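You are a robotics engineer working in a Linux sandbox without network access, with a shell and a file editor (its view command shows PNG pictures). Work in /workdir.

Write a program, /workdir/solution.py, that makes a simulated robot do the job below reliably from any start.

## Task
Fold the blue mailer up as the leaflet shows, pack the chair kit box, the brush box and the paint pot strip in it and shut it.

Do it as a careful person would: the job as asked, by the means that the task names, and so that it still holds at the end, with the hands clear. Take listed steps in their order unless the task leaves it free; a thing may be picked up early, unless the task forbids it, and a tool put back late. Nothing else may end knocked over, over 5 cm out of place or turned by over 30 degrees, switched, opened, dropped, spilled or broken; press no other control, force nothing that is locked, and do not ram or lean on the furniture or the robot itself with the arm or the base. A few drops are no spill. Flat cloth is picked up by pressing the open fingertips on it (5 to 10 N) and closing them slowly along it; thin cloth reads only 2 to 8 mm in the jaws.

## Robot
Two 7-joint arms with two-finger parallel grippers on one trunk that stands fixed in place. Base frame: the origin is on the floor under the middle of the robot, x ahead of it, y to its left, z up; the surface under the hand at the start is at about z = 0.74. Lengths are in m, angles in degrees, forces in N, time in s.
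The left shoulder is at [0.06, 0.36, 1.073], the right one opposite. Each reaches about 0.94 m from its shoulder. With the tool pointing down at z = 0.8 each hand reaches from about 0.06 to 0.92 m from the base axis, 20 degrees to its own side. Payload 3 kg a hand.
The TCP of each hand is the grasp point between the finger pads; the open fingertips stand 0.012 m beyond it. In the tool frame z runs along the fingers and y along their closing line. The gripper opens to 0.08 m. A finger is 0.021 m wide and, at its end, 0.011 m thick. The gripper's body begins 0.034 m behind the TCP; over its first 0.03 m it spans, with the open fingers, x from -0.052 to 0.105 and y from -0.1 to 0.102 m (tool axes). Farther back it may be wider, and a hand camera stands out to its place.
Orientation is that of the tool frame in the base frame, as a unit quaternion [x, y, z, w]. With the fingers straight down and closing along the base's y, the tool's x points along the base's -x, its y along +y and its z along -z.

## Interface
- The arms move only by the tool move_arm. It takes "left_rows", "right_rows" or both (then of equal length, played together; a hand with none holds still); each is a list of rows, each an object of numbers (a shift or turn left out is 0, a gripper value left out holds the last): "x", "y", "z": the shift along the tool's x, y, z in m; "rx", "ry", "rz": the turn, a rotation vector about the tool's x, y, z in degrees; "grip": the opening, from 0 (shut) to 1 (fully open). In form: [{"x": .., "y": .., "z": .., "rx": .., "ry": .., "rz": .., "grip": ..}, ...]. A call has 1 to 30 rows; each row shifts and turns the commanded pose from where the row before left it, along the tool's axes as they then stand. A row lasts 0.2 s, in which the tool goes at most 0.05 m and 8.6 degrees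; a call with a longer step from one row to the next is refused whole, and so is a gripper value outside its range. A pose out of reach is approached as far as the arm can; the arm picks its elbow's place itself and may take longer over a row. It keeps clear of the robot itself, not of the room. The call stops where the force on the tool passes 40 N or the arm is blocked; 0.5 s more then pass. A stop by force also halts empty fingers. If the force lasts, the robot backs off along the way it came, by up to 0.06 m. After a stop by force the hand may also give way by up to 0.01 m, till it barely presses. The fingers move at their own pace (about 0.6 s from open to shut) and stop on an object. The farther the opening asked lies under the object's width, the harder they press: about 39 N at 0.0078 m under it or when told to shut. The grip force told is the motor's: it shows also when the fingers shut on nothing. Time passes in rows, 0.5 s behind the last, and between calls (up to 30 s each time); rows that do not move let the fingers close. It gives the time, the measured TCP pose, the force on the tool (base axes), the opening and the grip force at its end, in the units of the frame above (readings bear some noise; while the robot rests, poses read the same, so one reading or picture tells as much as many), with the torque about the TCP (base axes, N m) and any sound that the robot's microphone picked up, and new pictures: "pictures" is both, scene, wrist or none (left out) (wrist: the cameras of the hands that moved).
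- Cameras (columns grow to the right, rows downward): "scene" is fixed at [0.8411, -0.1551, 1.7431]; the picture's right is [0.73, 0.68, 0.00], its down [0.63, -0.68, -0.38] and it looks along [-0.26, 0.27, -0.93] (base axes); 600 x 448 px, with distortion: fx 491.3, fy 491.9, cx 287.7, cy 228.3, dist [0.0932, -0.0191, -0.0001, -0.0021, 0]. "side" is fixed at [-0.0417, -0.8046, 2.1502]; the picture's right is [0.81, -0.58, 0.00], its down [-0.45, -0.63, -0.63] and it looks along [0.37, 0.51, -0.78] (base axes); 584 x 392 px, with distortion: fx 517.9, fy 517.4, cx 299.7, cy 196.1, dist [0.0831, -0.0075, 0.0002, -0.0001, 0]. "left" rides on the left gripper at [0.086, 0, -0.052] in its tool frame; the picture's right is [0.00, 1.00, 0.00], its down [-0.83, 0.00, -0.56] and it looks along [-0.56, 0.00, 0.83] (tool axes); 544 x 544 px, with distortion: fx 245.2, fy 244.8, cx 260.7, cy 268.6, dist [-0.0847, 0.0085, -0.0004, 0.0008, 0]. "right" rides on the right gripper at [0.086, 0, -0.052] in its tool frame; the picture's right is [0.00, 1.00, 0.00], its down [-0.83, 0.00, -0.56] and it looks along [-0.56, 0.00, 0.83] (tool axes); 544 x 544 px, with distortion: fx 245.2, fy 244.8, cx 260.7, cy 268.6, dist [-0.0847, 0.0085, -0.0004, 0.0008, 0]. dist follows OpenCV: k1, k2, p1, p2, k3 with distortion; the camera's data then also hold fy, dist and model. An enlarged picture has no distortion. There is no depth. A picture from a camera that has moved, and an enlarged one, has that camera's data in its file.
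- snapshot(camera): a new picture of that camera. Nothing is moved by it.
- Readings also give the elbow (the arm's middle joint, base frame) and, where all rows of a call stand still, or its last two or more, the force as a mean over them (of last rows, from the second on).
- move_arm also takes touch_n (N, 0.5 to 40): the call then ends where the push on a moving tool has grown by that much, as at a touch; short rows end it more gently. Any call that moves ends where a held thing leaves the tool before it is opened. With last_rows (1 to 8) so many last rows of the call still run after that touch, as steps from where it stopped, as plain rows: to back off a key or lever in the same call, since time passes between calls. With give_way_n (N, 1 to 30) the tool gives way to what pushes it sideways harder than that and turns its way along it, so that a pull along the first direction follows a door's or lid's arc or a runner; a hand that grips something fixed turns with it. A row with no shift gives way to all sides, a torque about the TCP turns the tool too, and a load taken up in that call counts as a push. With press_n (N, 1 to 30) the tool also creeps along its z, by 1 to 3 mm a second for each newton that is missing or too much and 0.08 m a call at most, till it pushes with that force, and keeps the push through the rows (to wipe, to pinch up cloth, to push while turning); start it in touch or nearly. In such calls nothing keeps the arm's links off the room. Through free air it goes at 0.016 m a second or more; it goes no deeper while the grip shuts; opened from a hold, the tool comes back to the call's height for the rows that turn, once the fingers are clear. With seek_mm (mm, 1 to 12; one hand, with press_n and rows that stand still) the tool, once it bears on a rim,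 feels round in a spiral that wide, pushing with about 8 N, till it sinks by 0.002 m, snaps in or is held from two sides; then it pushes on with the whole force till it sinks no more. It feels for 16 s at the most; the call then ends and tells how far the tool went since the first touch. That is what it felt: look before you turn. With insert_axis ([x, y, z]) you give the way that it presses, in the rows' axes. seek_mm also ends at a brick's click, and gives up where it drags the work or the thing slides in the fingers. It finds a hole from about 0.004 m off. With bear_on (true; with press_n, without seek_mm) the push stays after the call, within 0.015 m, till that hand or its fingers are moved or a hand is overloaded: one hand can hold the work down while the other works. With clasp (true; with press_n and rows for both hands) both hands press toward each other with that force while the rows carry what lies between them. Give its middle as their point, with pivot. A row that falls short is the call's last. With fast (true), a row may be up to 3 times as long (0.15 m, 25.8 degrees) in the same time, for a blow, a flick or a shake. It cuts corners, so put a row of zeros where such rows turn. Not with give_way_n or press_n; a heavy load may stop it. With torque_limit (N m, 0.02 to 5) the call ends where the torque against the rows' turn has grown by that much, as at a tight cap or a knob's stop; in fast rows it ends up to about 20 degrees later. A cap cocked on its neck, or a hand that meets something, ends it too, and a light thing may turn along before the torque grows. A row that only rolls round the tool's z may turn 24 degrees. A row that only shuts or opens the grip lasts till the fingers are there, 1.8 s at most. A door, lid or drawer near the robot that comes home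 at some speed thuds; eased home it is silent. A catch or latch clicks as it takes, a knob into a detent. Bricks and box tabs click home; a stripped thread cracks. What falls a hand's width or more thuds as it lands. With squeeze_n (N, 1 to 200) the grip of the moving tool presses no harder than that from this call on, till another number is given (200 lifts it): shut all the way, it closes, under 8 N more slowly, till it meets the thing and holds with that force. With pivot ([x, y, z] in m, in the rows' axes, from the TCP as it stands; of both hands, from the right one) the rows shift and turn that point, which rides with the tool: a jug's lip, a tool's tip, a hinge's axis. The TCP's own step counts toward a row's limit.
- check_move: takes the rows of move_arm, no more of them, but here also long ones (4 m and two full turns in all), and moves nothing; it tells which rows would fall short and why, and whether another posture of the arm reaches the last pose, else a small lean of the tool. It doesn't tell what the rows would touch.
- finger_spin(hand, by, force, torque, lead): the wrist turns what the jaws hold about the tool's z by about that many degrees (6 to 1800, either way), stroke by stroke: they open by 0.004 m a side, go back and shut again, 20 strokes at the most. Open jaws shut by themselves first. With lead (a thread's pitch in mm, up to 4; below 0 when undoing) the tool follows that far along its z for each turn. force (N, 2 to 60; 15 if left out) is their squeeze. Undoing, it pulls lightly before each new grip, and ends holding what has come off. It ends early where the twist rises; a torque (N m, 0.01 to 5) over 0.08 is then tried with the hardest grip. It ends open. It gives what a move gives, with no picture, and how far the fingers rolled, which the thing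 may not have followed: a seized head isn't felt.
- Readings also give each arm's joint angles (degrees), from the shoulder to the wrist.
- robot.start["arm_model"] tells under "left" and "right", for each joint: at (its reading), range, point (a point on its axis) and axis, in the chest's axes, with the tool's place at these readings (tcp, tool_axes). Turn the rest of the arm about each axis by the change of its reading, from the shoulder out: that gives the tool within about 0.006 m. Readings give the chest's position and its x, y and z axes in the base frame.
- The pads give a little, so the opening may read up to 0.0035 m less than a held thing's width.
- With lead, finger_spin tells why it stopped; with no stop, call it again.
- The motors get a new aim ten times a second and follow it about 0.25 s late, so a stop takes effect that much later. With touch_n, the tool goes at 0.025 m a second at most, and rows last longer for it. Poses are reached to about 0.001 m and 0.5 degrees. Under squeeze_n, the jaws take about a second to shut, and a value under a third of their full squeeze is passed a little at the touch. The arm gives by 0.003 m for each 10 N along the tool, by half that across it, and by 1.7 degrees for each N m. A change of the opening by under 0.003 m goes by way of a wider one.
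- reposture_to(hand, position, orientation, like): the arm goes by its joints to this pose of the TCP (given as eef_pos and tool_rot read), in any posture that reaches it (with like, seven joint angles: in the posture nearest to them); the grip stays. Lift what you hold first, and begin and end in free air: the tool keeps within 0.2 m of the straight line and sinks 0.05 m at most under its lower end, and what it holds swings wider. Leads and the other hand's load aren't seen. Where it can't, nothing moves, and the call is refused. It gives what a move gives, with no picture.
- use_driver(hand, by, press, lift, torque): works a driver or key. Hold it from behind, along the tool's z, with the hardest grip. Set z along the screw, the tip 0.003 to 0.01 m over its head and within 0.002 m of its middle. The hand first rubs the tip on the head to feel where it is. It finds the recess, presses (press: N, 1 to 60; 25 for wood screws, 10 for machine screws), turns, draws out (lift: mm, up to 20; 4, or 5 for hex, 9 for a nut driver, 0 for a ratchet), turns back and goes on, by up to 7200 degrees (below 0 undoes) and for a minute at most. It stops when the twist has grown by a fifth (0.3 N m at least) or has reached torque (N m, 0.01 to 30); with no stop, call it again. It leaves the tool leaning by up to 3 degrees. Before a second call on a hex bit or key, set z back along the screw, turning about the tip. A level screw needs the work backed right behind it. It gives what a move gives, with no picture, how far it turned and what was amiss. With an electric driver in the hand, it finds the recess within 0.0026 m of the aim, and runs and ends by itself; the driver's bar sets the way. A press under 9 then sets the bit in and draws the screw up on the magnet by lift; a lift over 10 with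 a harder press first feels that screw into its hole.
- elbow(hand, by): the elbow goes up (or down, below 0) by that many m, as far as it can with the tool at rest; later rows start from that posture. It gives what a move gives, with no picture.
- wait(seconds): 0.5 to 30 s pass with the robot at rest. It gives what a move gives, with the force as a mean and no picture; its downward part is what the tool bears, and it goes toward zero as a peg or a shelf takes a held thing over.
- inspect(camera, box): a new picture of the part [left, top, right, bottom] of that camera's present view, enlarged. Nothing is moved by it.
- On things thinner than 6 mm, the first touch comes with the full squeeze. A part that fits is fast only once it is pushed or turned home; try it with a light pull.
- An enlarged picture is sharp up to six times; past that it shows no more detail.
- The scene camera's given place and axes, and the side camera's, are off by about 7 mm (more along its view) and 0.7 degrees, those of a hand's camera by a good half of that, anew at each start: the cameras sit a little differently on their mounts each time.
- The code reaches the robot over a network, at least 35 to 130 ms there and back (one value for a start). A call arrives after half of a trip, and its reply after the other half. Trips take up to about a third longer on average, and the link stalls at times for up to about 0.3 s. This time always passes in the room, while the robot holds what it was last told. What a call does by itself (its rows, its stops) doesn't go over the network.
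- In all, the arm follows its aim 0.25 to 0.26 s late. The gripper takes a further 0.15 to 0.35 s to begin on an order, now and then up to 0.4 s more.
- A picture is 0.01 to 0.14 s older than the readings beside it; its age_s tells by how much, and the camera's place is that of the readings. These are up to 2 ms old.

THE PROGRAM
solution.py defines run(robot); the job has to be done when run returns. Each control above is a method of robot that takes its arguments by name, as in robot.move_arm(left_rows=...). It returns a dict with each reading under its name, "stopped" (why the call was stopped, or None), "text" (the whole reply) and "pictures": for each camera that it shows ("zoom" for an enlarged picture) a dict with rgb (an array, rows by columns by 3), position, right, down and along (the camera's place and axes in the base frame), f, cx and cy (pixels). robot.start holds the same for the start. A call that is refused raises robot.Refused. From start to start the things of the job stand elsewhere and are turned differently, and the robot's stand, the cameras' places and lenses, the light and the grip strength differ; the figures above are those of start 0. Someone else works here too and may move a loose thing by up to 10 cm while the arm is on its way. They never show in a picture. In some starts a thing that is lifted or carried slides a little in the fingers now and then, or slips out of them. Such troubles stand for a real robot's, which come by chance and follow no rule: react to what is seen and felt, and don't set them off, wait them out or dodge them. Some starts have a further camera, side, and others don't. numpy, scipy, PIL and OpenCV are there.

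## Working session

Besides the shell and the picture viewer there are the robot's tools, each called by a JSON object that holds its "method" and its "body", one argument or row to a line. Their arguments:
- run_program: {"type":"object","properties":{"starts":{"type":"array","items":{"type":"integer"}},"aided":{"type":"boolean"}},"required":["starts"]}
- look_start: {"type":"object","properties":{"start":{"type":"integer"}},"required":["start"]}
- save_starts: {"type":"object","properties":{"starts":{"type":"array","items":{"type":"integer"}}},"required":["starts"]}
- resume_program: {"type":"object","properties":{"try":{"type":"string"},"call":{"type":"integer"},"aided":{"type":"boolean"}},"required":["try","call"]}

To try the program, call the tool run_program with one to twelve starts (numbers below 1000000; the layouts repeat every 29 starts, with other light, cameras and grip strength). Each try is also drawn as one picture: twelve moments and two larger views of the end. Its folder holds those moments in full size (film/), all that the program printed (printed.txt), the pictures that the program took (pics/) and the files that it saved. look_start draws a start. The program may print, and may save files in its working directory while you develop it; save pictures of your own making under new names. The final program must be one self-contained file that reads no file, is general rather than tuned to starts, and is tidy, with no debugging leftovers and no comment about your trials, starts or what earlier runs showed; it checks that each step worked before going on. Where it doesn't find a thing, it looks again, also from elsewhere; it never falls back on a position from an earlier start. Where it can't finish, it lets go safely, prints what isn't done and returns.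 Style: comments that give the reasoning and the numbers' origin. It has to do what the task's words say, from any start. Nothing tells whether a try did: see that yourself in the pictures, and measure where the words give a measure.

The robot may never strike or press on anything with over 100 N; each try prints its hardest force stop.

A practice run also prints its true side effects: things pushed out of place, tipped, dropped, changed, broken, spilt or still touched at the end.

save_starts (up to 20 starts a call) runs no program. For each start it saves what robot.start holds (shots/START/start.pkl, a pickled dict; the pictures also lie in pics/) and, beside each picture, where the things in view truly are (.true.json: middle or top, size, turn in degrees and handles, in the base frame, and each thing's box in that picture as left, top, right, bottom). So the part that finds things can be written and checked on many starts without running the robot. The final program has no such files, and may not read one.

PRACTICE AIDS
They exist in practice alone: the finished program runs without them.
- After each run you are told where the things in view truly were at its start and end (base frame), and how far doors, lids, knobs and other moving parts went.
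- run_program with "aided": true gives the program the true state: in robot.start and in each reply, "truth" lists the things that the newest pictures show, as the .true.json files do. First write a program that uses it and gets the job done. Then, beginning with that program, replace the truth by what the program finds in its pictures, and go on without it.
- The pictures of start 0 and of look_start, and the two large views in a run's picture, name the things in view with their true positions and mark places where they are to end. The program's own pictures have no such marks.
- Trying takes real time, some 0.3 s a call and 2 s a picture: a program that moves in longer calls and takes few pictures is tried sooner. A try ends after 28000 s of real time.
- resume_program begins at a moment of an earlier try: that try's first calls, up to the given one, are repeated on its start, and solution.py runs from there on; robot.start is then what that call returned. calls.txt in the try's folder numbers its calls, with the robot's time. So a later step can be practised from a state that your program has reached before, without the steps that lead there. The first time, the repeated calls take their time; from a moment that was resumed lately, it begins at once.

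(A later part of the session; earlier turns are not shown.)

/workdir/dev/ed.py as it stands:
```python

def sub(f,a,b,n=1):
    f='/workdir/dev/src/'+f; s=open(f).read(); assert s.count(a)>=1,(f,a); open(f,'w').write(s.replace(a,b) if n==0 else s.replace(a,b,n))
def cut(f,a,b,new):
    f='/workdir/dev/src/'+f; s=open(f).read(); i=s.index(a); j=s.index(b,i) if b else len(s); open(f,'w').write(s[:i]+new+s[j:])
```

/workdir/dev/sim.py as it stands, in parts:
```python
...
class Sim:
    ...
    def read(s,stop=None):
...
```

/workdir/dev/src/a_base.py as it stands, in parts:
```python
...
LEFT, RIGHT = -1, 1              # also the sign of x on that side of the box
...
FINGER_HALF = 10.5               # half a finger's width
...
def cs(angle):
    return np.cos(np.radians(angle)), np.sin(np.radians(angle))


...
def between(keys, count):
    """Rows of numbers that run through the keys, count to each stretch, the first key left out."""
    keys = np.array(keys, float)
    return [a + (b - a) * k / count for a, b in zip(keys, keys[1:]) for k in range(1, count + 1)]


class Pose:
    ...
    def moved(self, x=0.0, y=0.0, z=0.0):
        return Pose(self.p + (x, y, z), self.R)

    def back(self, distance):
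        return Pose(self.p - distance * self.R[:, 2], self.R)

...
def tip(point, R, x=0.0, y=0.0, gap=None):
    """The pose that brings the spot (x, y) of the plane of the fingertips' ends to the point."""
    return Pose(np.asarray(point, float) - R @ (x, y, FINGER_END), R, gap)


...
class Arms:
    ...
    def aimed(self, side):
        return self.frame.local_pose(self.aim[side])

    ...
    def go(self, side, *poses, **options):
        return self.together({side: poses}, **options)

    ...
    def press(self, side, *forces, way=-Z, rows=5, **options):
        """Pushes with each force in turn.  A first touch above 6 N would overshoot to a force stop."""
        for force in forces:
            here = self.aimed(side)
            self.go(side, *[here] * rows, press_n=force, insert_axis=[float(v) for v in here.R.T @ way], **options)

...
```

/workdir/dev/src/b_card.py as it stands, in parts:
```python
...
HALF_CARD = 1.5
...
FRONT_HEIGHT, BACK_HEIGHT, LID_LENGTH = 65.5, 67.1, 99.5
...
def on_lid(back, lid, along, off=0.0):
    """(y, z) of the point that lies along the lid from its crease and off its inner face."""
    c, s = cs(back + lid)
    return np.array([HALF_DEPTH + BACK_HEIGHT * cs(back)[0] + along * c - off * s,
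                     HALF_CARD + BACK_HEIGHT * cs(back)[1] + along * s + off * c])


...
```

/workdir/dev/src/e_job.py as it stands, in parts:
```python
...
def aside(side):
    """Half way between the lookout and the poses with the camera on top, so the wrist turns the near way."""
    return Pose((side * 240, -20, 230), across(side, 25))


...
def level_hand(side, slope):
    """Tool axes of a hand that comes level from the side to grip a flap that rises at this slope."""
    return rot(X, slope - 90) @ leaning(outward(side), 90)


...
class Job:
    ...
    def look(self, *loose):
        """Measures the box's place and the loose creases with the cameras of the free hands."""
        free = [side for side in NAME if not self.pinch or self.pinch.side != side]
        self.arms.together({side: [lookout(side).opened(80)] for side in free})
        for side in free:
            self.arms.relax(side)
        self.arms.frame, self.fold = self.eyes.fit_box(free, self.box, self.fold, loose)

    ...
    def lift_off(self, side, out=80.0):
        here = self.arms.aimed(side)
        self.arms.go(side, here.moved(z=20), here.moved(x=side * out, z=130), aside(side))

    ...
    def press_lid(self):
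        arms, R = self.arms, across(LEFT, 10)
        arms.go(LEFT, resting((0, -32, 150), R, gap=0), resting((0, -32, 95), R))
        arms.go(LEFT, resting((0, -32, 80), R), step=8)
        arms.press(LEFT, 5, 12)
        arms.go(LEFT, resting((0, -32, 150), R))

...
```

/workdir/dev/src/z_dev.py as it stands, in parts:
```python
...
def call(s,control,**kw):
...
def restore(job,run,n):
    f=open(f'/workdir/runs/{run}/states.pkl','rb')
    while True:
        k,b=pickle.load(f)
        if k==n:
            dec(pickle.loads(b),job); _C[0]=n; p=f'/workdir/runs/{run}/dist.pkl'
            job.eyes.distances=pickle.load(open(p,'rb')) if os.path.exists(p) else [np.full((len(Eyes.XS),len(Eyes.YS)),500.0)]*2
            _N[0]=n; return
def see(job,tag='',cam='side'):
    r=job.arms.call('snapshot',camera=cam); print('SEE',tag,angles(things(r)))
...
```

{"method": "resume_program", "body": {
  "try": "070_start54",
  "call": 176,
  "aided": true
}}

```text
start 54: the program ran to its end; ended at 621 s after 148 calls; force stops 0; side effects: none; picture: runs/072_start54/film.png
truly, at the start (base frame, m): blue mailer middle [0.596, 0.073, 0.741], turned -99.0 degrees; chair kit box middle [0.525, -0.408, 0.76], turned -6.0 degrees; blue mailer inside top [0.6, 0.073, 0.743], turned -99.0 degrees; brush box middle [0.534, -0.324, 0.76], turned -6.0 degrees; paint pot strip middle [0.542, -0.249, 0.76], turned -6.0 degrees; blue mailer front wall middle [0.512, 0.086, 0.741], turned to 0.0 degrees (shut 90.0, open 0.0); blue mailer right front ear middle [0.497, -0.021, 0.741], turned to -0.0 degrees (shut 90.0, open 0.0); blue mailer right outer wall middle [0.578, -0.047, 0.741], turned to -0.0 degrees (shut 90.0, open 0.0); packing board middle [0.534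, -0.324, 0.746], turned -6.0 degrees; blue mailer right wall top middle [0.572, -0.084, 0.741], turned to -0.0 degrees (shut 90.0, open 0.0); blue mailer left front ear middle [0.529, 0.192, 0.741], turned to -0.0 degrees (shut 90.0, open 0.0); blue mailer right inner wall middle [0.567, -0.119, 0.741], turned to -0.0 degrees (shut 90.0, open 0.0); blue mailer back wall middle [0.68, 0.061, 0.741], turned to -0.0 degrees (shut 90.0, open 0.0); blue mailer right back ear middle [0.662, -0.045, 0.741], turned to 0.0 degrees (shut 90.0, open 0.0); blue mailer left outer wall middle [0.614, 0.194, 0.741], turned to -0.0 degrees (shut 90.0, open 0.0); blue mailer left wall top middle [0.619, 0.231, 0.741], turned to -0.0 degrees (shut 90.0, open 0.0)
truly, at the end (base frame, m): blue mailer middle [0.579, 0.136, 0.741], turned -87.0 degrees; chair kit box middle [0.582, 0.135, 0.751], turned 93.0 degrees; blue mailer inside top [0.583, 0.136, 0.743], turned -87.0 degrees; brush box middle [0.58, 0.136, 0.767], turned 93.0 degrees; paint pot strip middle [0.582, 0.135, 0.783], turned 93.0 degrees; blue mailer tuck flap middle [0.541, 0.134, 0.889], turned to 55.8 degrees (shut 90.0, open 0.0); blue mailer right lid wing middle [0.584, 0.06, 0.834], turned to 92.3 degrees (shut 90.0, open 0.0); blue mailer left lid wing middle [0.577, 0.211, 0.834], turned to 93.8 degrees (shut 90.0, open 0.0); blue mailer right wall top middle [0.583, 0.05, 0.808], turned to 90.7 degrees (shut 90.0, open 0.0); blue mailer left wall top middle [0.575, 0.221, 0.809], turned to 84.1 degrees (shut 90.0, open 0.0); blue mailer lid middle [0.6, 0.137, 0.849], turned to 34.4 degrees (shut 90.0, open 0.0); blue mailer right outer wall middle [0.583, 0.047, 0.775], turned to 89.6 degrees (shut 90.0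, open 0.0); blue mailer left outer wall middle [0.575, 0.224, 0.775], turned to 89.6 degrees (shut 90.0, open 0.0); blue mailer right back ear middle [0.611, 0.052, 0.773], turned to 89.5 degrees (shut 90.0, open 0.0); blue mailer front wall middle [0.527, 0.133, 0.775], turned to 88.9 degrees (shut 90.0, open 0.0); blue mailer back wall middle [0.63, 0.138, 0.775], turned to 91.1 degrees (shut 90.0, open 0.0)
truly, parts that move: blue mailer front wall turns from 90 (shut) to 0 (open) degrees: 0 at the start, 0 to 90.4 on the way, 88.9 at the end; blue mailer right front ear turns from 90 (shut) to 0 (open) degrees: -0 at the start, -0 to 89.5 on the way, 89.4 at the end; blue mailer right outer wall turns from 90 (shut) to 0 (open) degrees: -0 at the start, -0 to 90.4 on the way, 89.6 at the end; blue mailer right wall top turns from 90 (shut) to 0 (open) degrees: -0 at the start, -0 to 91 on the way, 90.7 at the end; blue mailer left front ear turns from 90 (shut) to 0 (open) degrees: -0 at the start, -0 to 89.5 on the way, 89.4 at the end; blue mailer right inner wall turns from 90 (shut) to 0 (open) degrees: -0 at the start, -0 to 99.5 on the way, 88.6 at the end; blue mailer back wall turns from 90 (shut) to 0 (open) degrees: -0 at the start, -0 to 91.1 on the way, 91.1 at the end; blue mailer right back ear turns from 90 (shut) to 0 (open) degrees: 0 at the start, 0 to 90.1 on the way, 89.5 at the end
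```

```bash
cd /workdir; cut -c1-170 runs/072_start54/log.txt | sed -E 's/ q\[.*//'
```

```text
#177 roll_side L[-90.1,-4.7,91.4] F[0,0,0] g55.6
#178 roll_side L[-80.3,-5.1,80.5] F[-1,0,0] g53.9
#179 let_go R[58.9,-58.3,58.4] F[-1,1,4] g2.3
#180 let_go R[59.3,-58.7,58.4] F[-1,0,0] g31.7
#181 let_go R[139.0,-20.7,291.8] F[-1,0,0] g31.7
#182 roll_side L[-75.1,-4.2,42.6] F[0,0,1] g33.9
#183 roll_side L[-74.8,-4.4,36.7] F[-1,-1,4] g31.3
#184 roll_side L[-74.6,-3.8,35.3] F[-1,-2,15] g32.8
#185 roll_side L[-77.8,-5.8,37.5] F[0,1,0] g27.2
#186 roll_side L[-79.8,-4.7,39.5] F[-1,0,0] g24.5
#187 roll_side L[-82.7,-3.5,40.4] F[0,0,1] g16.7
#188 roll_side L[-84.9,-3.6,39.5] F[0,1,0] g9.2
  !! stopped in row 3 (left hand): the held thing left the tool; the commanded pose is now the measured one
#189 roll_side L[-85.3,-3.9,39.4] F[0,0,0] g9.2
#190 roll_side L[-85.3,-3.9,39.4] F[0,0,0] g8.6
#191 roll_side L[-85.3,-4.0,39.3] F[0,0,0] g9.2
#192 roll_side L[-85.2,-3.8,39.0] F[-1,-2,6] g9.2
#193 roll_side L[-84.8,-3.0,35.3] F[-1,-4,13] g9.5
  !! heard: click
#194 roll_side L[-84.7,-2.5,34.7] F[-1,-7,29] g9.5
#195 roll_side L[-84.6,-2.2,36.3] F[0,0,2] g27.5
#196 roll_side L[-116.5,-5.2,171.0] F[0,0,0] g27.5
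#197 look L[-138.9,-21.4,289.2] F[1,0,-1] g80.0
LOOK 177 fit_box: LBE=89 LFE=89 LIW=94 LOW=90 LWT=86 RFE=89 RIW=99 ROW=90 RWT=80 TF=45 | 535 114 -90.0
#200 hold R[76.9,-58.7,90.1] F[0,0,1] g47.4
#201 hold R[57.1,-56.2,57.9] F[1,1,0] g47.4
#202 hold R[56.9,-55.8,58.0] F[1,-1,1] g3.0
#203 hold R[57.3,-50.7,58.1] F[-1,1,2] g3.0
#204 bear_down R[57.2,-50.7,58.0] F[1,-2,6] g2.5
#205 bear_down R[57.1,-50.4,58.0] F[1,-3,11] g2.5
#206 fold_wing L[-129.4,98.6,100.3] F[0,0,0] g69.8
#207 fold_wing L[-97.9,70.3,136.7] F[-2,0,0] g8.5
#208 fold_wing L[-59.8,71.6,150.6] F[-1,0,-1] g24.6
#209 fold_wing L[-16.2,111.6,68.5] F[-4,2,2] g24.7
#210 fold_wing L[-74.7,77.4,149.6] F[0,0,0] g24.3
#211 fold_wing L[-160.4,25.0,204.7] F[0,0,0] g24.3
#212 look L[-139.6,-21.8,293.2] F[0,0,0] g79.8
#213 look L[-139.3,-21.9,293.3] F[1,0,2] g79.8
  !! left hand out of reach, approached as far as the arm can: row 1
LOOK 178 fit_box: BW=83 FW=90 LFE=89 LIW=94 LOW=90 LWT=86 RBE=89 RFE=90 RIW=99 ROW=90 RWT=80 | 536 113 -90.0
#215 let_go R[58.1,-59.9,57.7] F[-2,0,2] g2.5
#216 let_go R[59.3,-59.3,56.7] F[1,0,1] g31.6
#217 let_go R[141.1,-21.8,294.9] F[1,-1,0] g31.6
#218 look L[-141.0,-21.4,295.2] F[0,0,-1] g79.8
LOOK 179 fit_box: LBE=89 LFE=89 LIW=94 LLW=94 LOW=90 LWT=86 RBE=89 RFE=90 RIW=99 ROW=90 RWT=80 | 531 111 -89.0
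#221 hold L[-77.8,-58.4,93.6] F[0,0,1] g48.2
#222 hold L[-57.8,-55.5,59.7] F[0,0,0] g48.2
#223 hold L[-57.7,-55.6,59.5] F[0,0,-1] g2.8
#224 hold L[-57.7,-50.8,59.8] F[-1,-2,4] g2.8
#225 bear_down L[-57.7,-50.7,59.8] F[0,-1,4] g2.8
#226 bear_down L[-57.7,-50.4,59.7] F[-2,-4,13] g2.8
#227 make_room L[-59.8,-52.6,60.1] F[0,0,1] g2.8
#228 make_room L[-58.4,-50.7,60.0] F[0,1,6] g2.8
#229 bear_down L[-58.2,-50.8,59.9] F[1,0,5] g2.8
#230 bear_down L[-58.1,-50.7,59.8] F[0,-1,12] g2.8
#231 fold_wing R[128.5,106.4,96.9] F[0,-1,0] g69.8
#232 fold_wing R[99.6,83.4,136.4] F[2,1,0] g8.2
#233 fold_wing R[61.2,84.3,149.4] F[1,-1,0] g24.7
#234 fold_wing R[16.1,115.3,70.5] F[1,1,2] g24.5
#235 fold_wing R[75.1,90.5,146.1] F[0,0,0] g24.5
#236 fold_wing R[160.5,47.9,206.3] F[0,0,0] g24.5
#237 look R[139.6,-21.3,296.2] F[0,-1,0] g79.9
LOOK 180 fit_box: BW=83 FW=90 LBE=89 LIW=94 LLW=94 LOW=90 LWT=86 RBE=89 RIW=100 ROW=90 RWT=80 | 549 132 -90.0
#239 let_go L[-59.2,-58.2,59.5] F[1,1,4] g2.8
#240 let_go L[-59.9,-58.0,59.4] F[1,0,0] g31.6
#241 let_go L[-141.9,-23.2,291.2] F[0,0,0] g31.6
#242 look L[-140.3,-22.3,294.0] F[0,0,0] g80.0
LOOK 181 fit_box: LBE=89 LIW=94 LLW=94 LOW=90 LWT=86 L=-62 RBE=89 RIW=100 RLW=92 ROW=90 RWT=80 | 545 134 -90.0
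#245 park L[-297.0,-76.7,300.1] F[0,-1,0] g80.0
#246 pack R[464.2,-39.8,227.5] F[0,0,0] g79.9
LOOK 182 find_things: BW=83 FW=90 LBE=89 LIW=94 LLW=94 LOW=90 LWT=86 L=-62 RWT=80 TF=44 | 545 134 -90.0
#248 pack R[540.8,-20.6,119.0] F[0,-1,0] g79.9
LOOK 183 refit_things: BW=83 FW=90 LBE=89 LLW=94 LOW=90 LWT=86 L=-62 TF=44 | 545 134 -90.0
#250 pack R[542.4,-21.4,73.3] F[-1,-1,0] g79.9
LOOK 184 refit_things: BW=83 FW=90 LBE=89 LLW=94 LOW=90 LWT=86 L=-62 TF=44 | 545 134 -90.0
#252 pack R[542.6,-21.1,52.3] F[0,0,0] g69.9
#253 pack R[542.0,-19.6,31.0] F[0,0,0] g69.9
#254 pack R[542.3,-19.3,31.2] F[0,1,1] g49.9
#255 pack R[541.8,-20.0,61.7] F[-1,0,0] g49.9
#256 pack R[540.9,-20.0,182.7] F[1,1,-1] g49.9
#257 pack R[-0.3,3.6,111.0] F[0,0,-1] g49.9
#258 pack R[-0.1,2.0,46.2] F[0,0,0] g49.9
#259 pack R[0.1,2.7,46.4] F[1,-1,0] g61.5
#260 pack R[-0.7,-9.9,189.1] F[0,1,0] g61.5
#261 park L[-296.1,-74.7,299.9] F[0,1,0] g80.0
#262 pack R[462.1,-41.2,228.6] F[0,0,1] g79.7
LOOK 185 find_things: BW=83 FW=90 LBE=89 LIW=94 LLW=94 LOW=90 LWT=86 L=-66 RWT=80 TF=44 | 544 135 -90.0
#264 pack R[458.5,-6.9,118.9] F[0,0,1] g79.7
LOOK 186 refit_things: FW=90 LBE=89 LLW=94 LOW=90 LWT=86 RBE=89 RIW=100 RLW=92 ROW=90 RWT=80 | 544 135 -90.0
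#266 pack R[458.0,-10.6,73.7] F[0,0,0] g79.7
LOOK 187 refit_things: FW=90 LBE=89 LLW=94 LOW=90 LWT=86 RBE=89 RIW=100 RLW=92 ROW=90 RWT=80 | 544 135 -90.0
#268 pack R[457.6,-10.5,52.5] F[0,0,0] g49.7
#269 pack R[458.2,-11.3,32.4] F[-1,0,1] g49.7
#270 pack R[458.2,-11.3,32.3] F[0,-1,0] g29.5
#271 pack R[457.9,-11.5,61.3] F[0,1,0] g29.5
#272 pack R[458.0,-9.1,182.5] F[0,0,0] g29.5
#273 pack R[-0.3,2.2,111.4] F[1,1,1] g29.5
#274 pack R[-0.7,0.8,47.6] F[0,0,0] g29.5
#275 pack R[-0.7,0.7,47.7] F[1,0,0] g41.5
#276 pack R[0.5,-10.5,190.6] F[-1,0,0] g41.5
#277 park L[-295.9,-74.7,300.1] F[1,0,0] g80.0
#278 pack R[460.6,-36.7,225.7] F[0,0,0] g79.8
LOOK 188 find_things: BW=83 FW=90 LBE=89 LIW=94 LLW=94 LOW=90 LWT=86 L=-66 ROW=90 RWT=80 | 544 135 -90.0
#280 pack R[384.2,-3.4,120.5] F[-1,0,1] g79.8
LOOK 189 refit_things: FW=90 LBE=89 LLW=94 LOW=90 LWT=86 RBE=89 RIW=100 RLW=92 ROW=90 RWT=80 | 544 135 -90.0
#282 pack R[384.4,-3.5,74.3] F[0,-1,0] g79.8
LOOK 190 refit_things: FW=90 LBE=89 LLW=94 LOW=90 LWT=86 RBE=89 RIW=100 RLW=92 ROW=90 RWT=80 | 544 135 -90.0
#284 pack R[383.9,-3.2,51.9] F[0,0,0] g39.7
#285 pack R[383.2,-3.1,31.3] F[0,1,0] g39.7
#286 pack R[383.1,-3.1,31.3] F[0,1,0] g18.3
#287 pack R[383.3,-3.4,62.9] F[0,0,0] g18.3
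#288 pack R[384.4,-3.9,183.1] F[0,-1,1] g19.3
#289 pack R[-1.7,2.6,107.3] F[0,1,0] g19.3
#290 pack R[0.3,2.3,54.3] F[0,0,1] g19.3
#291 pack R[0.3,2.3,54.3] F[0,1,1] g32.1
#292 pack R[0.6,-8.2,188.2] F[0,0,0] g32.1
#293 look L[-139.9,-21.0,295.2] F[0,-1,0] g80.0
#294 look R[139.0,-21.3,295.8] F[0,0,0] g80.0
  !! right hand out of reach, approached as far as the arm can: row 1
LOOK 191 fit_box: LBE=89 LIW=94 LLW=94 LOW=90 LWT=86 L=-66 RBE=89 RIW=100 RLW=92 ROW=90 RWT=80 TF=44 | 544 135 -90.0
#297 pin_side R[98.4,-22.5,107.5] F[-1,-1,0] g0.1
#298 pin_side R[94.6,-22.1,84.6] F[1,0,0] g0.1
#299 pin_side R[94.4,-21.6,82.5] F[1,-1,5] g0.1
#300 pin_side R[94.0,-21.5,82.0] F[2,0,16] g0.1
#301 shut L[-141.2,139.6,71.9] F[0,0,0] g0.0
#302 shut L[-60.3,139.9,72.4] F[0,1,0] g0.0
#303 shut L[-62.2,51.1,146.1] F[1,0,1] g0.0
#304 shut L[-62.0,25.5,178.2] F[0,0,1] g62.4
#305 shut L[-62.4,-15.1,101.4] F[-3,-4,16] g62.5
#306 shut L[-62.1,-13.9,102.5] F[-4,-8,31] g63.0
#307 shut L[-62.3,-22.4,104.5] F[-2,-2,2] g62.5
  !! stopped in row 5 (left hand): the held thing left the tool; the commanded pose is now the measured one
#308 shut L[-63.8,-45.2,83.9] F[-2,3,9] g62.8
#309 shut L[-63.8,-45.4,84.0] F[-2,5,7] g62.8
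#310 shut L[-240.4,-17.7,228.0] F[0,-1,0] g62.0
#311 lift_off R[240.8,-20.9,227.0] F[0,0,0] g0.1
#312 look L[-140.6,-22.5,295.6] F[0,1,0] g79.9
#313 look R[140.1,-20.7,294.0] F[0,0,1] g79.7
  !! right hand out of reach, approached as far as the arm can: row 1
LOOK 192 fit_box: LBE=90 LFE=89 LIW=95 LLW=94 LOW=90 LWT=84 L=32 RFE=89 RIW=89 RLW=92 ROW=90 RWT=91 TF=50 | 540 136 -88.0
#316 press_lid L[-1.5,-32.2,106.3] F[0,-1,0] g0.0
#317 press_lid L[-2.3,-31.6,93.9] F[0,0,0] g0.0
#318 press_lid L[-2.4,-32.2,89.1] F[0,0,0] g0.0
#319 press_lid L[-2.5,-32.3,77.9] F[1,0,1] g0.0
#320 press_lid L[-1.8,-32.0,163.0] F[1,0,0] g0.0
#321 look L[-140.6,-21.3,296.7] F[0,0,0] g80.0
LOOK 193 fit_box: LBE=90 LLW=94 LOW=90 LWT=84 L=34 RBE=90 RFE=89 RIW=89 RLW=92 ROW=90 RWT=91 TF=56 | 579 136 -87.0
END BW=91 FW=89 LLW=94 LOW=90 LWT=84 L=34 RBE=90 RLW=92 ROW=90 RWT=91 TF=56 | 579 136 -87.0
```

View /workdir/runs/072_start54/film.png

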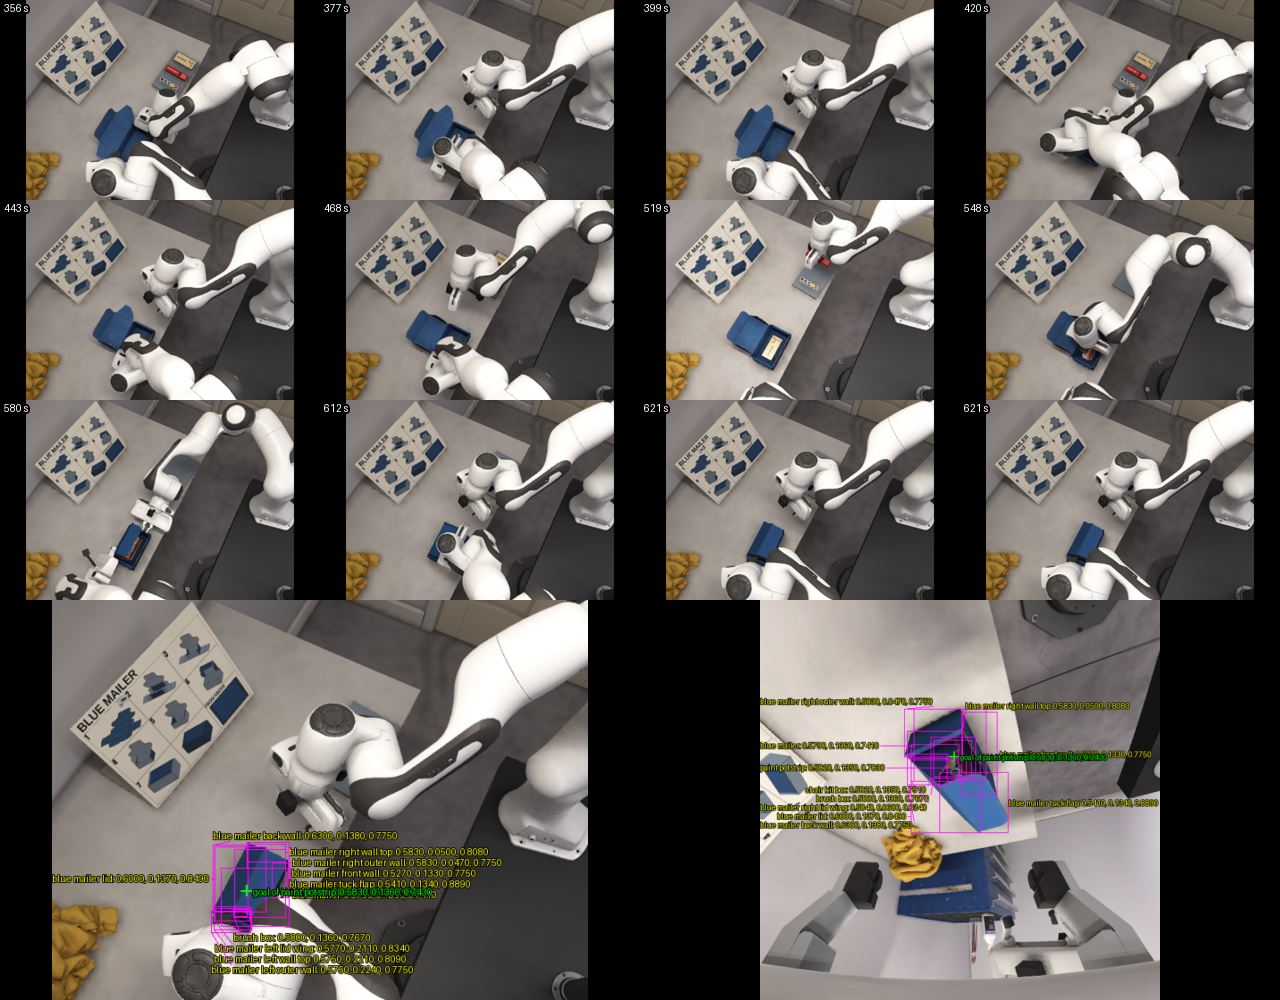

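```bash
cd /workdir; grep -n -A32 "^def shut" dev/ch.py | cut -c1-220; cut -c1-200 runs/057_start25/log.txt | tail -32 | sed -E 's/ (LBE|LFE|LIW|LOW|LWT|RBE|RFE|RIW|ROW|RWT)=[0-9]+//g'
```

```text
108:def shut(b,M,h,st,B=86,lam=28,x=50,dy=0,dz=0,G=62,TT=107):
109-    def pose(P,psi,g,x=x,t=90): return tip(M.P(SIDE[h]*x,P[0]+dy,P[1]+dz),M.R@rot(X,psi-180)@M.R.T@lean(M,90-90*SIDE[h],t))+(g/80,)
110-    def under(l,psi,n=-15,**k): return pose(lidpt(B,l-B,76,n),psi,0,**k)
111-    def jaws(e,w,psi,g=G): c,s=cs(psi); return pose(np.add(lidpt(89,91-e,99.5-w,-1.5),(g/2*c+10.5*s,g/2*s-10.5*c)),psi,g)
112-    def ridge(e,T,u):
113-        k=1.5*np.tan(np.radians(T/2)); c,s=cs(T); d=np.degrees(np.arcsin((u+k)*s/G))
114-        return jaws(e,G*cs(d)[0]-(u+k)*c-k,180-e+d)
115-    jump(b,h,under(lam+60,180,x=200,n=-60),[-10,45,20,105,85,75,30]); b.show(h,'jumped',M)
116-    b.go(h,under(lam+40,180,x=180),under(lam,180,-36,x=130),under(lam,180,-36),step=0.03); st('under')
117-    b.go(h,*[under(lam+(105-lam)*u,175-55*u) for u in np.linspace(0,1,8)],step=0.012); st('upright')
118-    K=np.array([(72,40,50),(62,62,50),(54,82,49),(46,98,47),(38,TT,45),(32,TT,42),(26,TT-2,33),(21,TT-4,24)],float)
119-    b.play({h:[jaws(75,20,122,g) for g in np.linspace(0,G,6)]})
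120-    for k in range(len(K)-1):
121-        b.go(h,*[ridge(*(K[k]+(K[k+1]-K[k])*u)) for u in np.linspace(0.2,1,5)])
122-        if k in(1,3,4,6): st(f'e={K[k+1,0]}')
123-    b.go(h,jaws(21,40,182),step=0.005)
124-    b.play({h:[jaws(21-20*u,40-10*u,182) for u in np.linspace(0.1,1,10)]}); st('low')
125-    still(b,h,6,press_n=6,insert_axis=down(b,h)); b.show(h,'',M); st('pressed')
126-    p,R=b.cmd[h]; b.go(h,(p+0.05*Z,R),(p+0.1*Z-0.1*R[:,2],R),rest(M,h)); st('shut')
127-ITEM={'chair kit box':52,'brush box':32,'paint pot strip':22}
128-OVERHANG=35
129-def forkpose(M,h,th,a,d,k,g,dy=0,dz=0):
130-    """the lower pad lies k under the front wall's free edge, its end d beyond it"""
131-    c,s=cs(th); C,S_=cs(a); y=-51.5-65.5*c-1.5*s+(d-12)*C+(g/2-k)*S_; z=1.5+65.5*s-1.5*c-(d-12)*S_+(g/2-k)*C
132-    return (M.P(SIDE[h]*62,y+dy,z+dz),hold(M,h,a)[1],g/80)
133-def forkpath(M,h,a0=48,a1=56):
134-    F=lambda *a,**k: forkpose(M,h,*a,**k)
135-    return [F(0,a0,22,4,48,dy=-21,dz=110),F(0,a0,22,4,48,dy=-21),F(0,a0,22,4,48)],[F(a1*u,a0+(a1-a0)*u,22-2*u,0,48) for u in np.linspace(0,1,12)],[F(a1,a1,20,0,g) for g in (38,28,18,10,3)]
136-def lift_pin(b,h):
137-    p,R=b.cmd[h]; b.go(h,(p+0.02*Z,R),(p+0.06*Z,R))
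138-def page(b,M,st,top=128,A0=56,A1=62,A2=80):
139-    h='right'; GR[h].update(r=57.5,ob=0,x=62); pin(b,"left",M,-45,5,150,33,25)
140-    A,B,C=forkpath(M,h)
   stopped in row 4 (right hand): the force on the tool changed by as much as was asked; the commanded pose now lies on the row's line, as far along as t
#12 chair kit box r p=[ 530.1 -379.9  780. ] err=[ 0.4 -1.   0.2] F=[0.3 0.6 0.6] T=0.01 gap=0.2 q=[-32, 26, 24, 140, -32, 19, 27]
   [14] lifted: BW=84 FW=90 LLW=93 L=-67 | [0.546, 0.118, 0.741] yaw -90.0 tilt 0
#16 in r p=[ 0.3  2.7 46.9] err=[0.3 0.7 0.9] F=[-0.6 -0.3  0.5] T=0.09 gap=0.2 q=[11, 56, 40, 91, -45, 50, -21]
   [17] in: BW=84 FW=90 | [0.546, 0.118, 0.741] yaw -90.0 tilt 0
   [21] placed: BW=84 FW=90 LLW=93 L=-67 RLW=94 | [0.546, 0.118, 0.742] yaw -90.0 tilt 0
room [np.float64(-1.0874274364752132), 9]
   stopped in row 3 (right hand): the force on the tool changed by as much as was asked; the commanded pose now lies on the row's line, as far along as t
#32 brush box r p=[ 535.1 -318.3  780.2] err=[0.2 0.7 0.1] F=[0.5 0.  0.7] T=0.00 gap=0.0 q=[-24, 26, 24, 139, -32, 20, 34]
   [34] lifted: BW=85 FW=90 LLW=93 L=-67 | [0.546, 0.118, 0.742] yaw -90.0 tilt 0
#36 in r p=[ 1.8  2.5 45.4] err=[ 1.8  0.5 -0.6] F=[-0.  -0.6  0.8] T=0.05 gap=0.0 q=[11, 56, 40, 92, -44, 49, -21]
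   [37] in: BW=85 FW=90 | [0.546, 0.119, 0.741] yaw -90.0 tilt 0
   [41] placed: BW=85 FW=90 LLW=93 L=-67 RLW=94 | [0.546, 0.119, 0.742] yaw -90.0 tilt 0
room [9, 9]
#52 paint pot strip r p=[ 542.5 -249.1  770.5] err=[-0.3 -0.1  0. ] F=[-0.3 -0.2  0.2] T=0.03 gap=19.5 q=[-15, 29, 23, 135, -32, 21, 42]
   [54] lifted: BW=85 FW=90 LLW=93 L=-67 | [0.546, 0.119, 0.742] yaw -90.0 tilt 0
#56 in r p=[ 0.6  1.6 55.4] err=[ 0.6 -0.4  0.4] F=[-0.1 -0.8  0.6] T=0.05 gap=19.5 q=[11, 55, 40, 91, -44, 51, -22]
   [57] in: BW=85 FW=90 | [0.546, 0.119, 0.742] yaw -90.0 tilt 0
   [61] placed: BW=85 FW=90 LLW=93 L=-67 RLW=94 | [0.546, 0.119, 0.741] yaw -90.0 tilt 0
STAGE 8 61
#63 jumped r p=[212.5 119.4 142.1] err=[-0.3  0.7 -1.2] F=[-0.5  0.3  0.2] T=0.03 gap=32.3 q=[-11, 48, 20, 101, 84, 76, 33]
   [65] under: BW=85 FW=90 LLW=93 L=-67 RLW=94 TF=46 | [0.546, 0.119, 0.741] yaw -90.0 tilt 0
   [67] upright: FW=90 LLW=93 L=16 RLW=94 TF=46 | [0.545, 0.119, 0.741] yaw -90.0 tilt 0
   [71] e=54.0: LLW=93 L=40 RLW=94 TF=78 | [0.545, 0.119, 0.741] yaw -91.0 tilt 0
   [74] e=38.0: LLW=93 L=59 RLW=94 TF=100 | [0.546, 0.119, 0.741] yaw -90.0 tilt 0
   [76] e=32.0: LLW=93 L=64 RLW=94 TF=101 | [0.546, 0.119, 0.741] yaw -90.0 tilt 0
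   [79] e=21.0: LLW=93 L=73 RLW=94 TF=95 | [0.546, 0.119, 0.741] yaw -90.0 tilt 0
   [82] low: LLW=93 RLW=94 TF=90 | [0.544, 0.118, 0.741] yaw -91.0 tilt 0
#83  r p=[ 63.3 -47.1  83.9] err=[1.3 1.  3.2] F=[4.2 1.7 5.8] T=0.45 gap=61.8 q=[-2, 48, 29, 119, 104, 65, 8]
   [84] pressed: LLW=93 RLW=94 TF=90 | [0.544, 0.118, 0.741] yaw -91.0 tilt 0
   [86] shut: BW=88 FW=85 LLW=93 L=88 RLW=94 TF=90 | [0.544, 0.118, 0.741] yaw -91.0 tilt 0
   [88] end: LLW=93 RLW=94 | [0.544, 0.118, 0.741] yaw -91.0 tilt 0
```

```bash
cd /workdir; cat > dev/src/m.py <<'E'
def MAIN(job):
    restore(job,'072_start54',304)
    arms=job.arms; side=LEFT; gap=62
    def hand(yz, roll, gap, x=50.0):
        return tip((side * x, *yz), level_hand(side, roll - 90), gap=gap)
    def astride(opening, from_crease, roll, gap=gap):    # placed by where the back finger meets the lid
        c, s = cs(roll)
        spot = on_lid(89, 91 - opening, LID_LENGTH - from_crease, -HALF_CARD)
        return hand(spot + (gap / 2 * c + FINGER_HALF * s, gap / 2 * s - FINGER_HALF * c), roll, gap)
    def bending(opening, tuck, down_tuck):       # the front finger meets the tuck that far from its crease
        corner = HALF_CARD * np.tan(np.radians(tuck / 2))
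        c, s = cs(tuck)
        skew = np.degrees(np.arcsin((down_tuck + corner) * s / gap))
        return astride(opening, gap * cs(skew)[0] - (down_tuck + corner) * c - corner, 180 - opening + skew)
    keys = [(72, 40, 50), (62, 62, 50), (54, 82, 49), (46, 98, 47), (38, 107, 45), (32, 107, 42), (26, 105, 33), (21, 103, 24)]
    see(job,0,'right')
    for k in range(7):
        arms.go(side, *[bending(*key) for key in between(keys[k:k+2], 5)]); see(job,keys[k+1],'right')
    see(job,'','scene'); see(job,'','left')
E
dev/build truth m.py
```

```text
(no output)
```

{"method": "resume_program", "body": {
  "try": "072_start54",
  "call": 304,
  "aided": true
}}

```text
start 54: the program ran to its end; ended at 593 s after 18 calls; force stops 0; side effects: mailer lid is still touched; mailer flap is still touched; mailer right roll is still touched; picture: runs/073_start54/film.png
truly, at the start (base frame, m): blue mailer middle [0.596, 0.073, 0.741], turned -99.0 degrees; chair kit box middle [0.525, -0.408, 0.76], turned -6.0 degrees; blue mailer inside top [0.6, 0.073, 0.743], turned -99.0 degrees; brush box middle [0.534, -0.324, 0.76], turned -6.0 degrees; paint pot strip middle [0.542, -0.249, 0.76], turned -6.0 degrees; blue mailer front wall middle [0.512, 0.086, 0.741], turned to 0.0 degrees (shut 90.0, open 0.0); blue mailer right front ear middle [0.497, -0.021, 0.741], turned to -0.0 degrees (shut 90.0, open 0.0); blue mailer right outer wall middle [0.578, -0.047, 0.741], turned to -0.0 degrees (shut 90.0, open 0.0); packing board middle [0.534, -0.324, 0.746], turned -6.0 degrees; blue mailer right wall top middle [0.572, -0.084, 0.741], turned to -0.0 degrees (shut 90.0, open 0.0); blue mailer left front ear middle [0.529, 0.192, 0.741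], turned to -0.0 degrees (shut 90.0, open 0.0); blue mailer right inner wall middle [0.567, -0.119, 0.741], turned to -0.0 degrees (shut 90.0, open 0.0); blue mailer back wall middle [0.68, 0.061, 0.741], turned to -0.0 degrees (shut 90.0, open 0.0); blue mailer right back ear middle [0.662, -0.045, 0.741], turned to 0.0 degrees (shut 90.0, open 0.0); blue mailer left outer wall middle [0.614, 0.194, 0.741], turned to -0.0 degrees (shut 90.0, open 0.0); blue mailer left wall top middle [0.619, 0.231, 0.741], turned to -0.0 degrees (shut 90.0, open 0.0)
truly, at the end (base frame, m): blue mailer middle [0.544, 0.132, 0.741], turned -90.0 degrees; chair kit box middle [0.547, 0.132, 0.751], turned 90.0 degrees; brush box middle [0.546, 0.133, 0.767], turned 90.0 degrees; paint pot strip middle [0.548, 0.134, 0.783], turned 90.0 degrees; blue mailer right wall top middle [0.544, 0.047, 0.808], turned to 92.3 degrees (shut 90.0, open 0.0); blue mailer right lid wing middle [0.548, 0.057, 0.814], turned to 93.2 degrees (shut 90.0, open 0.0); blue mailer left lid wing middle [0.549, 0.208, 0.814], turned to 93.3 degrees (shut 90.0, open 0.0); blue mailer left wall top middle [0.545, 0.218, 0.809], turned to 84.8 degrees (shut 90.0, open 0.0); blue mailer right front ear middle [0.514, 0.048, 0.774], turned to 89.4 degrees (shut 90.0, open 0.0); blue mailer right outer wall middle [0.544, 0.044, 0.775], turned to 89.6 degrees (shut 90.0, open 0.0); blue mailer right inner wall middle [0.544, 0.051, 0.776], turned to 87.1 degrees (shut 90.0, open 0.0); blue mailer tuck flap middle [0.505, 0.133, 0.836], turned to 93.9 degrees (shut 90.0, open 0.0); blue mailer left inner wall middle [0.545, 0.214, 0.776], turned to 94.6 degrees (shut 90.0, open 0.0); blue mailer right back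 ear middle [0.576, 0.047, 0.776], turned to 89.4 degrees (shut 90.0, open 0.0); blue mailer lid middle [0.561, 0.132, 0.835], turned to 63.3 degrees (shut 90.0, open 0.0); blue mailer left outer wall middle [0.545, 0.221, 0.775], turned to 89.6 degrees (shut 90.0, open 0.0)
truly, parts that move: blue mailer front wall turns from 90 (shut) to 0 (open) degrees: 0 at the start, 0 to 90.4 on the way, 90 at the end; blue mailer right front ear turns from 90 (shut) to 0 (open) degrees: -0 at the start, -0 to 89.4 on the way, 89.4 at the end; blue mailer right outer wall turns from 90 (shut) to 0 (open) degrees: -0 at the start, -0 to 89.7 on the way, 89.6 at the end; blue mailer right wall top turns from 90 (shut) to 0 (open) degrees: -0 at the start, -0 to 92.3 on the way, 92.3 at the end; blue mailer left front ear turns from 90 (shut) to 0 (open) degrees: -0 at the start, -0 to 89.5 on the way, 89.4 at the end; blue mailer right inner wall turns from 90 (shut) to 0 (open) degrees: -0 at the start, -0 to 99.7 on the way, 87.1 at the end; blue mailer back wall turns from 90 (shut) to 0 (open) degrees: -0 at the start, -0 to 83.7 on the way, 83.7 at the end; blue mailer right back ear turns from 90 (shut) to 0 (open) degrees: 0 at the start, 0 to 89.6 on the way, 89.4 at the end
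```

```bash
cd /workdir; cut -c1-200 runs/073_start54/log.txt; ls runs/073_start54/pics | tail -22 | grep png; cat dev/pics
```

```text
SEE 0 BW=84 FW=90 LLW=93 LWT=85 L=25 RBE=89 RIW=88 RLW=93 ROW=90 RWT=91 TF=44 | 543 133 -90.0
#306  L[-61.8,-11.9,160.4] F[0,1,0] g62.5 q[2,30,-8,129,87,96,36]
SEE (62, 62, 50) FW=90 LIW=95 LLW=93 LWT=85 L=36 RBE=89 RIW=88 RLW=93 ROW=90 RWT=92 TF=56 | 543 133 -90.0
#308  L[-63.4,-19.3,138.9] F[0,-1,2] g62.4 q[2,32,-8,129,87,96,19]
SEE (54, 82, 49) FW=90 LIW=95 LLW=93 LWT=85 L=44 RBE=89 RIW=87 RLW=93 ROW=90 RWT=92 TF=74 | 543 133 -90.0
#310  L[-62.3,-17.0,117.8] F[1,0,1] g60.4 q[2,36,-7,127,87,96,12]
SEE (46, 98, 47) LIW=95 LLW=93 LWT=85 L=54 RBE=89 RFE=89 RIW=87 RLW=93 ROW=90 RWT=92 TF=90 | 543 133 -90.0
#312  L[-61.8,-15.4,103.7] F[0,-3,6] g62.1 q[3,38,-8,126,88,96,8]
SEE (38, 107, 45) LIW=95 LLW=93 LWT=85 L=62 RBE=89 RFE=89 RIW=87 RLW=93 ROW=90 RWT=92 TF=95 | 544 133 -90.0
#314  L[-61.9,-15.9,102.4] F[0,-4,18] g62.3 q[3,38,-8,126,88,96,5]
SEE (32, 107, 42) LFE=89 LIW=95 LLW=93 LWT=85 L=63 RBE=89 RIW=87 RLW=93 ROW=90 RWT=92 TF=96 | 544 133 -90.0
#316  L[-61.6,-14.7,102.3] F[-2,-6,27] g62.8 q[2,39,-8,125,88,96,7]
SEE (26, 105, 33) LIW=95 LLW=93 LOW=90 LWT=85 L=63 RBE=89 RIW=87 RLW=93 ROW=90 RWT=92 TF=96 | 544 132 -90.0
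#318  L[-61.6,-13.5,103.2] F[-2,-7,30] g62.8 q[2,38,-8,125,88,96,11]
SEE (21, 103, 24) LIW=95 LLW=93 LWT=85 L=63 RBE=89 RFE=89 RIW=87 RLW=93 ROW=90 RWT=92 TF=94 | 544 132 -90.0
SEE  LIW=95 LLW=93 LWT=85 L=63 RBE=89 RFE=89 RIW=87 RLW=93 ROW=90 RWT=92 TF=94 | 544 132 -90.0
SEE  LIW=95 LLW=93 LOW=90 LWT=85 L=63 RBE=89 RFE=89 RIW=87 RLW=93 ROW=90 RWT=92 TF=94 | 544 132 -90.0
END LIW=95 LLW=93 LOW=90 LWT=85 L=63 RBE=89 RFE=89 RIW=87 RLW=93 ROW=90 RWT=92 TF=94 | 544 132 -90.0
355_right.png
357_right.png
359_right.png
361_right.png
363_right.png
365_right.png
367_right.png
369_right.png
370_scene.png
371_left.png
372_scene.png
#!/usr/bin/env python3
# pics camera cols scale [crop l t r b] : sheet of the last run's pictures
import sys,glob,os; sys.path.insert(0,'/workdir/dev')
from sheet import *
d=os.environ.get('RUN') and '/workdir/runs/'+os.environ['RUN'] or sorted(glob.glob('/workdir/runs/*'))[-1]
F=[f for f in sorted(glob.glob(f'{d}/pics/*_{sys.argv[1]}.png')) if '/000_' not in f]
if os.environ.get('SEL'): F=eval('F['+os.environ['SEL']+']')
c=list(map(int,sys.argv[4:8])); I=[cv2.imread(f) for f in F]
if c: I=[i[c[1]:c[3],c[0]:c[2]] for i in I]
sheet(I,int(sys.argv[2]),float(sys.argv[3]),rgb=False); print([os.path.basename(f) for f in F])
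```

```bash
cd /workdir; python3 - <<'E'
exec(open('/workdir/dev/ed.py').read())
sub('e_job.py',"spot = on_lid(89, 91 - opening, LID_LENGTH","spot = on_lid(back, 180 - back - opening, LID_LENGTH")
sub('m.py',"spot = on_lid(89, 91 - opening, LID_LENGTH","spot = on_lid(83, 180 - 83 - opening, LID_LENGTH")
sub('m.py',"    see(job,'','scene'); see(job,'','left')","""    arms.go(side, astride(21, 40, 182), step=5); see(job,'rel','right')
    arms.go(side, *[astride(*key, 182) for key in between([(21, 40), (1, 30)], 10)]); see(job,'low','right')
    arms.press(side, 6); see(job,'pressed','right')
    here = arms.aimed(side)
    arms.go(side, here.moved(z=50), here.back(100).moved(z=100), aside(side)); see(job,'off','right')
    job.lift_off(-side, 100); job.look(); job.arms.call('wait',seconds=10); job.look(); job.press_lid(); job.look(); see(job,'','scene')""")
E
dev/build truth m.py
```

```text
(no output)
```

{"method": "resume_program", "body": {
  "try": "072_start54",
  "call": 304,
  "aided": true
}}

```text
start 54: the program ran to its end; ended at 634 s after 42 calls; force stops 0; side effects: none; picture: runs/074_start54/film.png
truly, at the start (base frame, m): blue mailer middle [0.596, 0.073, 0.741], turned -99.0 degrees; chair kit box middle [0.525, -0.408, 0.76], turned -6.0 degrees; blue mailer inside top [0.6, 0.073, 0.743], turned -99.0 degrees; brush box middle [0.534, -0.324, 0.76], turned -6.0 degrees; paint pot strip middle [0.542, -0.249, 0.76], turned -6.0 degrees; blue mailer front wall middle [0.512, 0.086, 0.741], turned to 0.0 degrees (shut 90.0, open 0.0); blue mailer right front ear middle [0.497, -0.021, 0.741], turned to -0.0 degrees (shut 90.0, open 0.0); blue mailer right outer wall middle [0.578, -0.047, 0.741], turned to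 -0.0 degrees (shut 90.0, open 0.0); packing board middle [0.534, -0.324, 0.746], turned -6.0 degrees; blue mailer right wall top middle [0.572, -0.084, 0.741], turned to -0.0 degrees (shut 90.0, open 0.0); blue mailer left front ear middle [0.529, 0.192, 0.741], turned to -0.0 degrees (shut 90.0, open 0.0); blue mailer right inner wall middle [0.567, -0.119, 0.741], turned to -0.0 degrees (shut 90.0, open 0.0); blue mailer back wall middle [0.68, 0.061, 0.741], turned to -0.0 degrees (shut 90.0, open 0.0); blue mailer right back ear middle [0.662, -0.045, 0.741], turned to 0.0 degrees (shut 90.0, open 0.0); blue mailer left outer wall middle [0.614, 0.194, 0.741], turned to -0.0 degrees (shut 90.0, open 0.0); blue mailer left wall top middle [0.619, 0.231, 0.741], turned to -0.0 degrees (shut 90.0, open 0.0)
truly, at the end (base frame, m): blue mailer left wall top middle [0.53, 0.22, 0.809], turned to 84.7 degrees (shut 90.0, open 0.0); blue mailer right wall top middle [0.543, 0.05, 0.808], turned to 94.8 degrees (shut 90.0, open 0.0); blue mailer left lid wing middle [0.534, 0.211, 0.782], turned to 93.3 degrees (shut 90.0, open 0.0); blue mailer right lid wing middle [0.545, 0.06, 0.782], turned to 93.3 degrees (shut 90.0, open 0.0); blue mailer left outer wall middle [0.529, 0.223, 0.775], turned to 89.6 degrees (shut 90.0, open 0.0); blue mailer left inner wall middle [0.53, 0.216, 0.776], turned to 94.6 degrees (shut 90.0, open 0.0); blue mailer right outer wall middle [0.543, 0.047, 0.775], turned to 89.6 degrees (shut 90.0, open 0.0); blue mailer right inner wall middle [0.542, 0.054, 0.775], turned to 84.5 degrees (shut 90.0, open 0.0); blue mailer lid middle [0.538, 0.135, 0.806], turned to 93.0 degrees (shut 90.0, open 0.0); blue mailer front wall middle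 [0.484, 0.131, 0.775], turned to 89.6 degrees (shut 90.0, open 0.0); blue mailer tuck flap middle [0.488, 0.131, 0.774], turned to 86.5 degrees (shut 90.0, open 0.0); blue mailer back wall middle [0.588, 0.139, 0.775], turned to 89.7 degrees (shut 90.0, open 0.0); packing board middle [0.534, -0.324, 0.746], turned -6.0 degrees
truly, parts that move: blue mailer front wall turns from 90 (shut) to 0 (open) degrees: 0 at the start, 0 to 90 on the way, 89.6 at the end; blue mailer right front ear turns from 90 (shut) to 0 (open) degrees: -0 at the start, -0 to 89.4 on the way, 89.4 at the end; blue mailer right outer wall turns from 90 (shut) to 0 (open) degrees: -0 at the start, -0 to 89.6 on the way, 89.6 at the end; blue mailer right wall top turns from 90 (shut) to 0 (open) degrees: -0 at the start, -0 to 95.3 on the way, 94.8 at the end; blue mailer left front ear turns from 90 (shut) to 0 (open) degrees: -0 at the start, -0 to 89.5 on the way, 89.5 at the end; blue mailer right inner wall turns from 90 (shut) to 0 (open) degrees: -0 at the start, -0 to 88.1 on the way, 84.5 at the end; blue mailer back wall turns from 90 (shut) to 0 (open) degrees: -0 at the start, -0 to 90.3 on the way, 89.7 at the end; blue mailer right back ear turns from 90 (shut) to 0 (open) degrees: 0 at the start, 0 to 89.4 on the way, 89.4 at the end
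```

```bash
cd /workdir; cut -c1-200 runs/074_start54/log.txt | sed -E 's/ q\[.*//; s/ (LBE|LFE|LIW|LOW|LWT|RBE|RFE|RIW|ROW|RWT)=[0-9]+//g'; tail -3 runs/074_start54/printed.txt | cut -c1-300
```

```text
SEE 0 BW=84 FW=90 LLW=93 L=25 RLW=93 TF=44 | 543 133 -90.0
#306  L[-62.2,-4.6,160.0] F[0,-1,1] g62.5
SEE (62, 62, 50) FW=90 LLW=93 L=33 RLW=93 TF=64 | 543 133 -90.0
#308  L[-62.5,-12.6,138.6] F[1,-2,2] g62.6
SEE (54, 82, 49) FW=90 LLW=93 L=41 RLW=93 TF=82 | 543 133 -90.0
#310  L[-62.5,-10.0,118.3] F[1,-2,3] g62.6
SEE (46, 98, 47) LLW=93 L=48 RLW=93 TF=100 | 543 133 -90.0
#312  L[-62.2,-7.7,103.8] F[-1,-2,3] g62.2
SEE (38, 107, 45) LLW=93 L=56 RLW=93 TF=109 | 543 133 -90.0
#314  L[-62.4,-9.4,98.1] F[2,-1,5] g62.1
SEE (32, 107, 42) LLW=93 L=62 RLW=93 TF=109 | 543 133 -90.0
#316  L[-62.3,-8.4,95.9] F[-1,-1,5] g62.4
SEE (26, 105, 33) LLW=93 L=66 RLW=93 | 543 133 -90.0
#318  L[-62.0,-9.2,95.3] F[-1,-2,2] g61.9
  !! stopped in row 4 (left hand): the held thing left the tool; the commanded pose is now the measured one
SEE (21, 103, 24) LLW=93 L=69 RLW=94 | 544 133 -90.0
#320  L[-62.7,-25.6,100.1] F[-1,2,2] g61.7
SEE rel LLW=93 L=65 RLW=94 TF=104 | 539 134 -87.0
#322  L[-62.6,-34.0,91.3] F[-1,11,30] g62.9
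SEE low LLW=93 L=72 RLW=105 TF=103 | 538 134 -87.0
#324  L[-63.0,-36.9,92.5] F[-2,7,9] g62.3
SEE pressed LLW=93 L=72 RLW=106 TF=103 | 536 134 -85.0
#326  L[-239.0,-19.6,230.0] F[0,0,0] g61.7
SEE off BW=90 FW=90 LLW=93 L=72 RLW=106 TF=103 | 536 134 -85.0
#328 lift_off R[240.7,-20.1,226.3] F[0,0,0] g0.0
#329 look L[-140.1,-19.8,295.6] F[0,1,0] g79.5
#330 look R[139.5,-20.4,293.3] F[0,0,-1] g79.8
  !! right hand out of reach, approached as far as the arm can: row 1
LOOK 305 fit_box: BW=90 FW=90 LLW=93 L=72 RLW=93 TF=103 | 536 134 -85.0
#333 
#334 look L[-140.4,-20.3,294.3] F[-1,0,-1] g79.5
LOOK 306 fit_box: BW=90 FW=90 LLW=93 L=72 RLW=93 TF=103 | 536 134 -85.0
#337 press_lid L[0.4,-30.9,106.8] F[1,0,-1] g0.1
#338 press_lid L[-2.1,-32.7,93.3] F[0,0,0] g0.1
#339 press_lid L[-2.0,-33.2,88.0] F[-1,0,1] g0.1
#340 press_lid L[-2.1,-32.6,78.4] F[-1,-2,12] g0.1
#341 press_lid L[-2.3,-31.5,162.7] F[1,0,-1] g0.1
#342 look L[-141.3,-22.9,295.5] F[0,0,0] g79.2
LOOK 307 fit_box: BW=90 FW=90 LLW=93 L=93 RLW=93 TF=86 | 536 135 -86.0
SEE  BW=90 FW=90 LLW=93 L=93 RLW=93 TF=86
END BW=90 FW=90 LLW=93 L=93 RLW=93 TF=86
```

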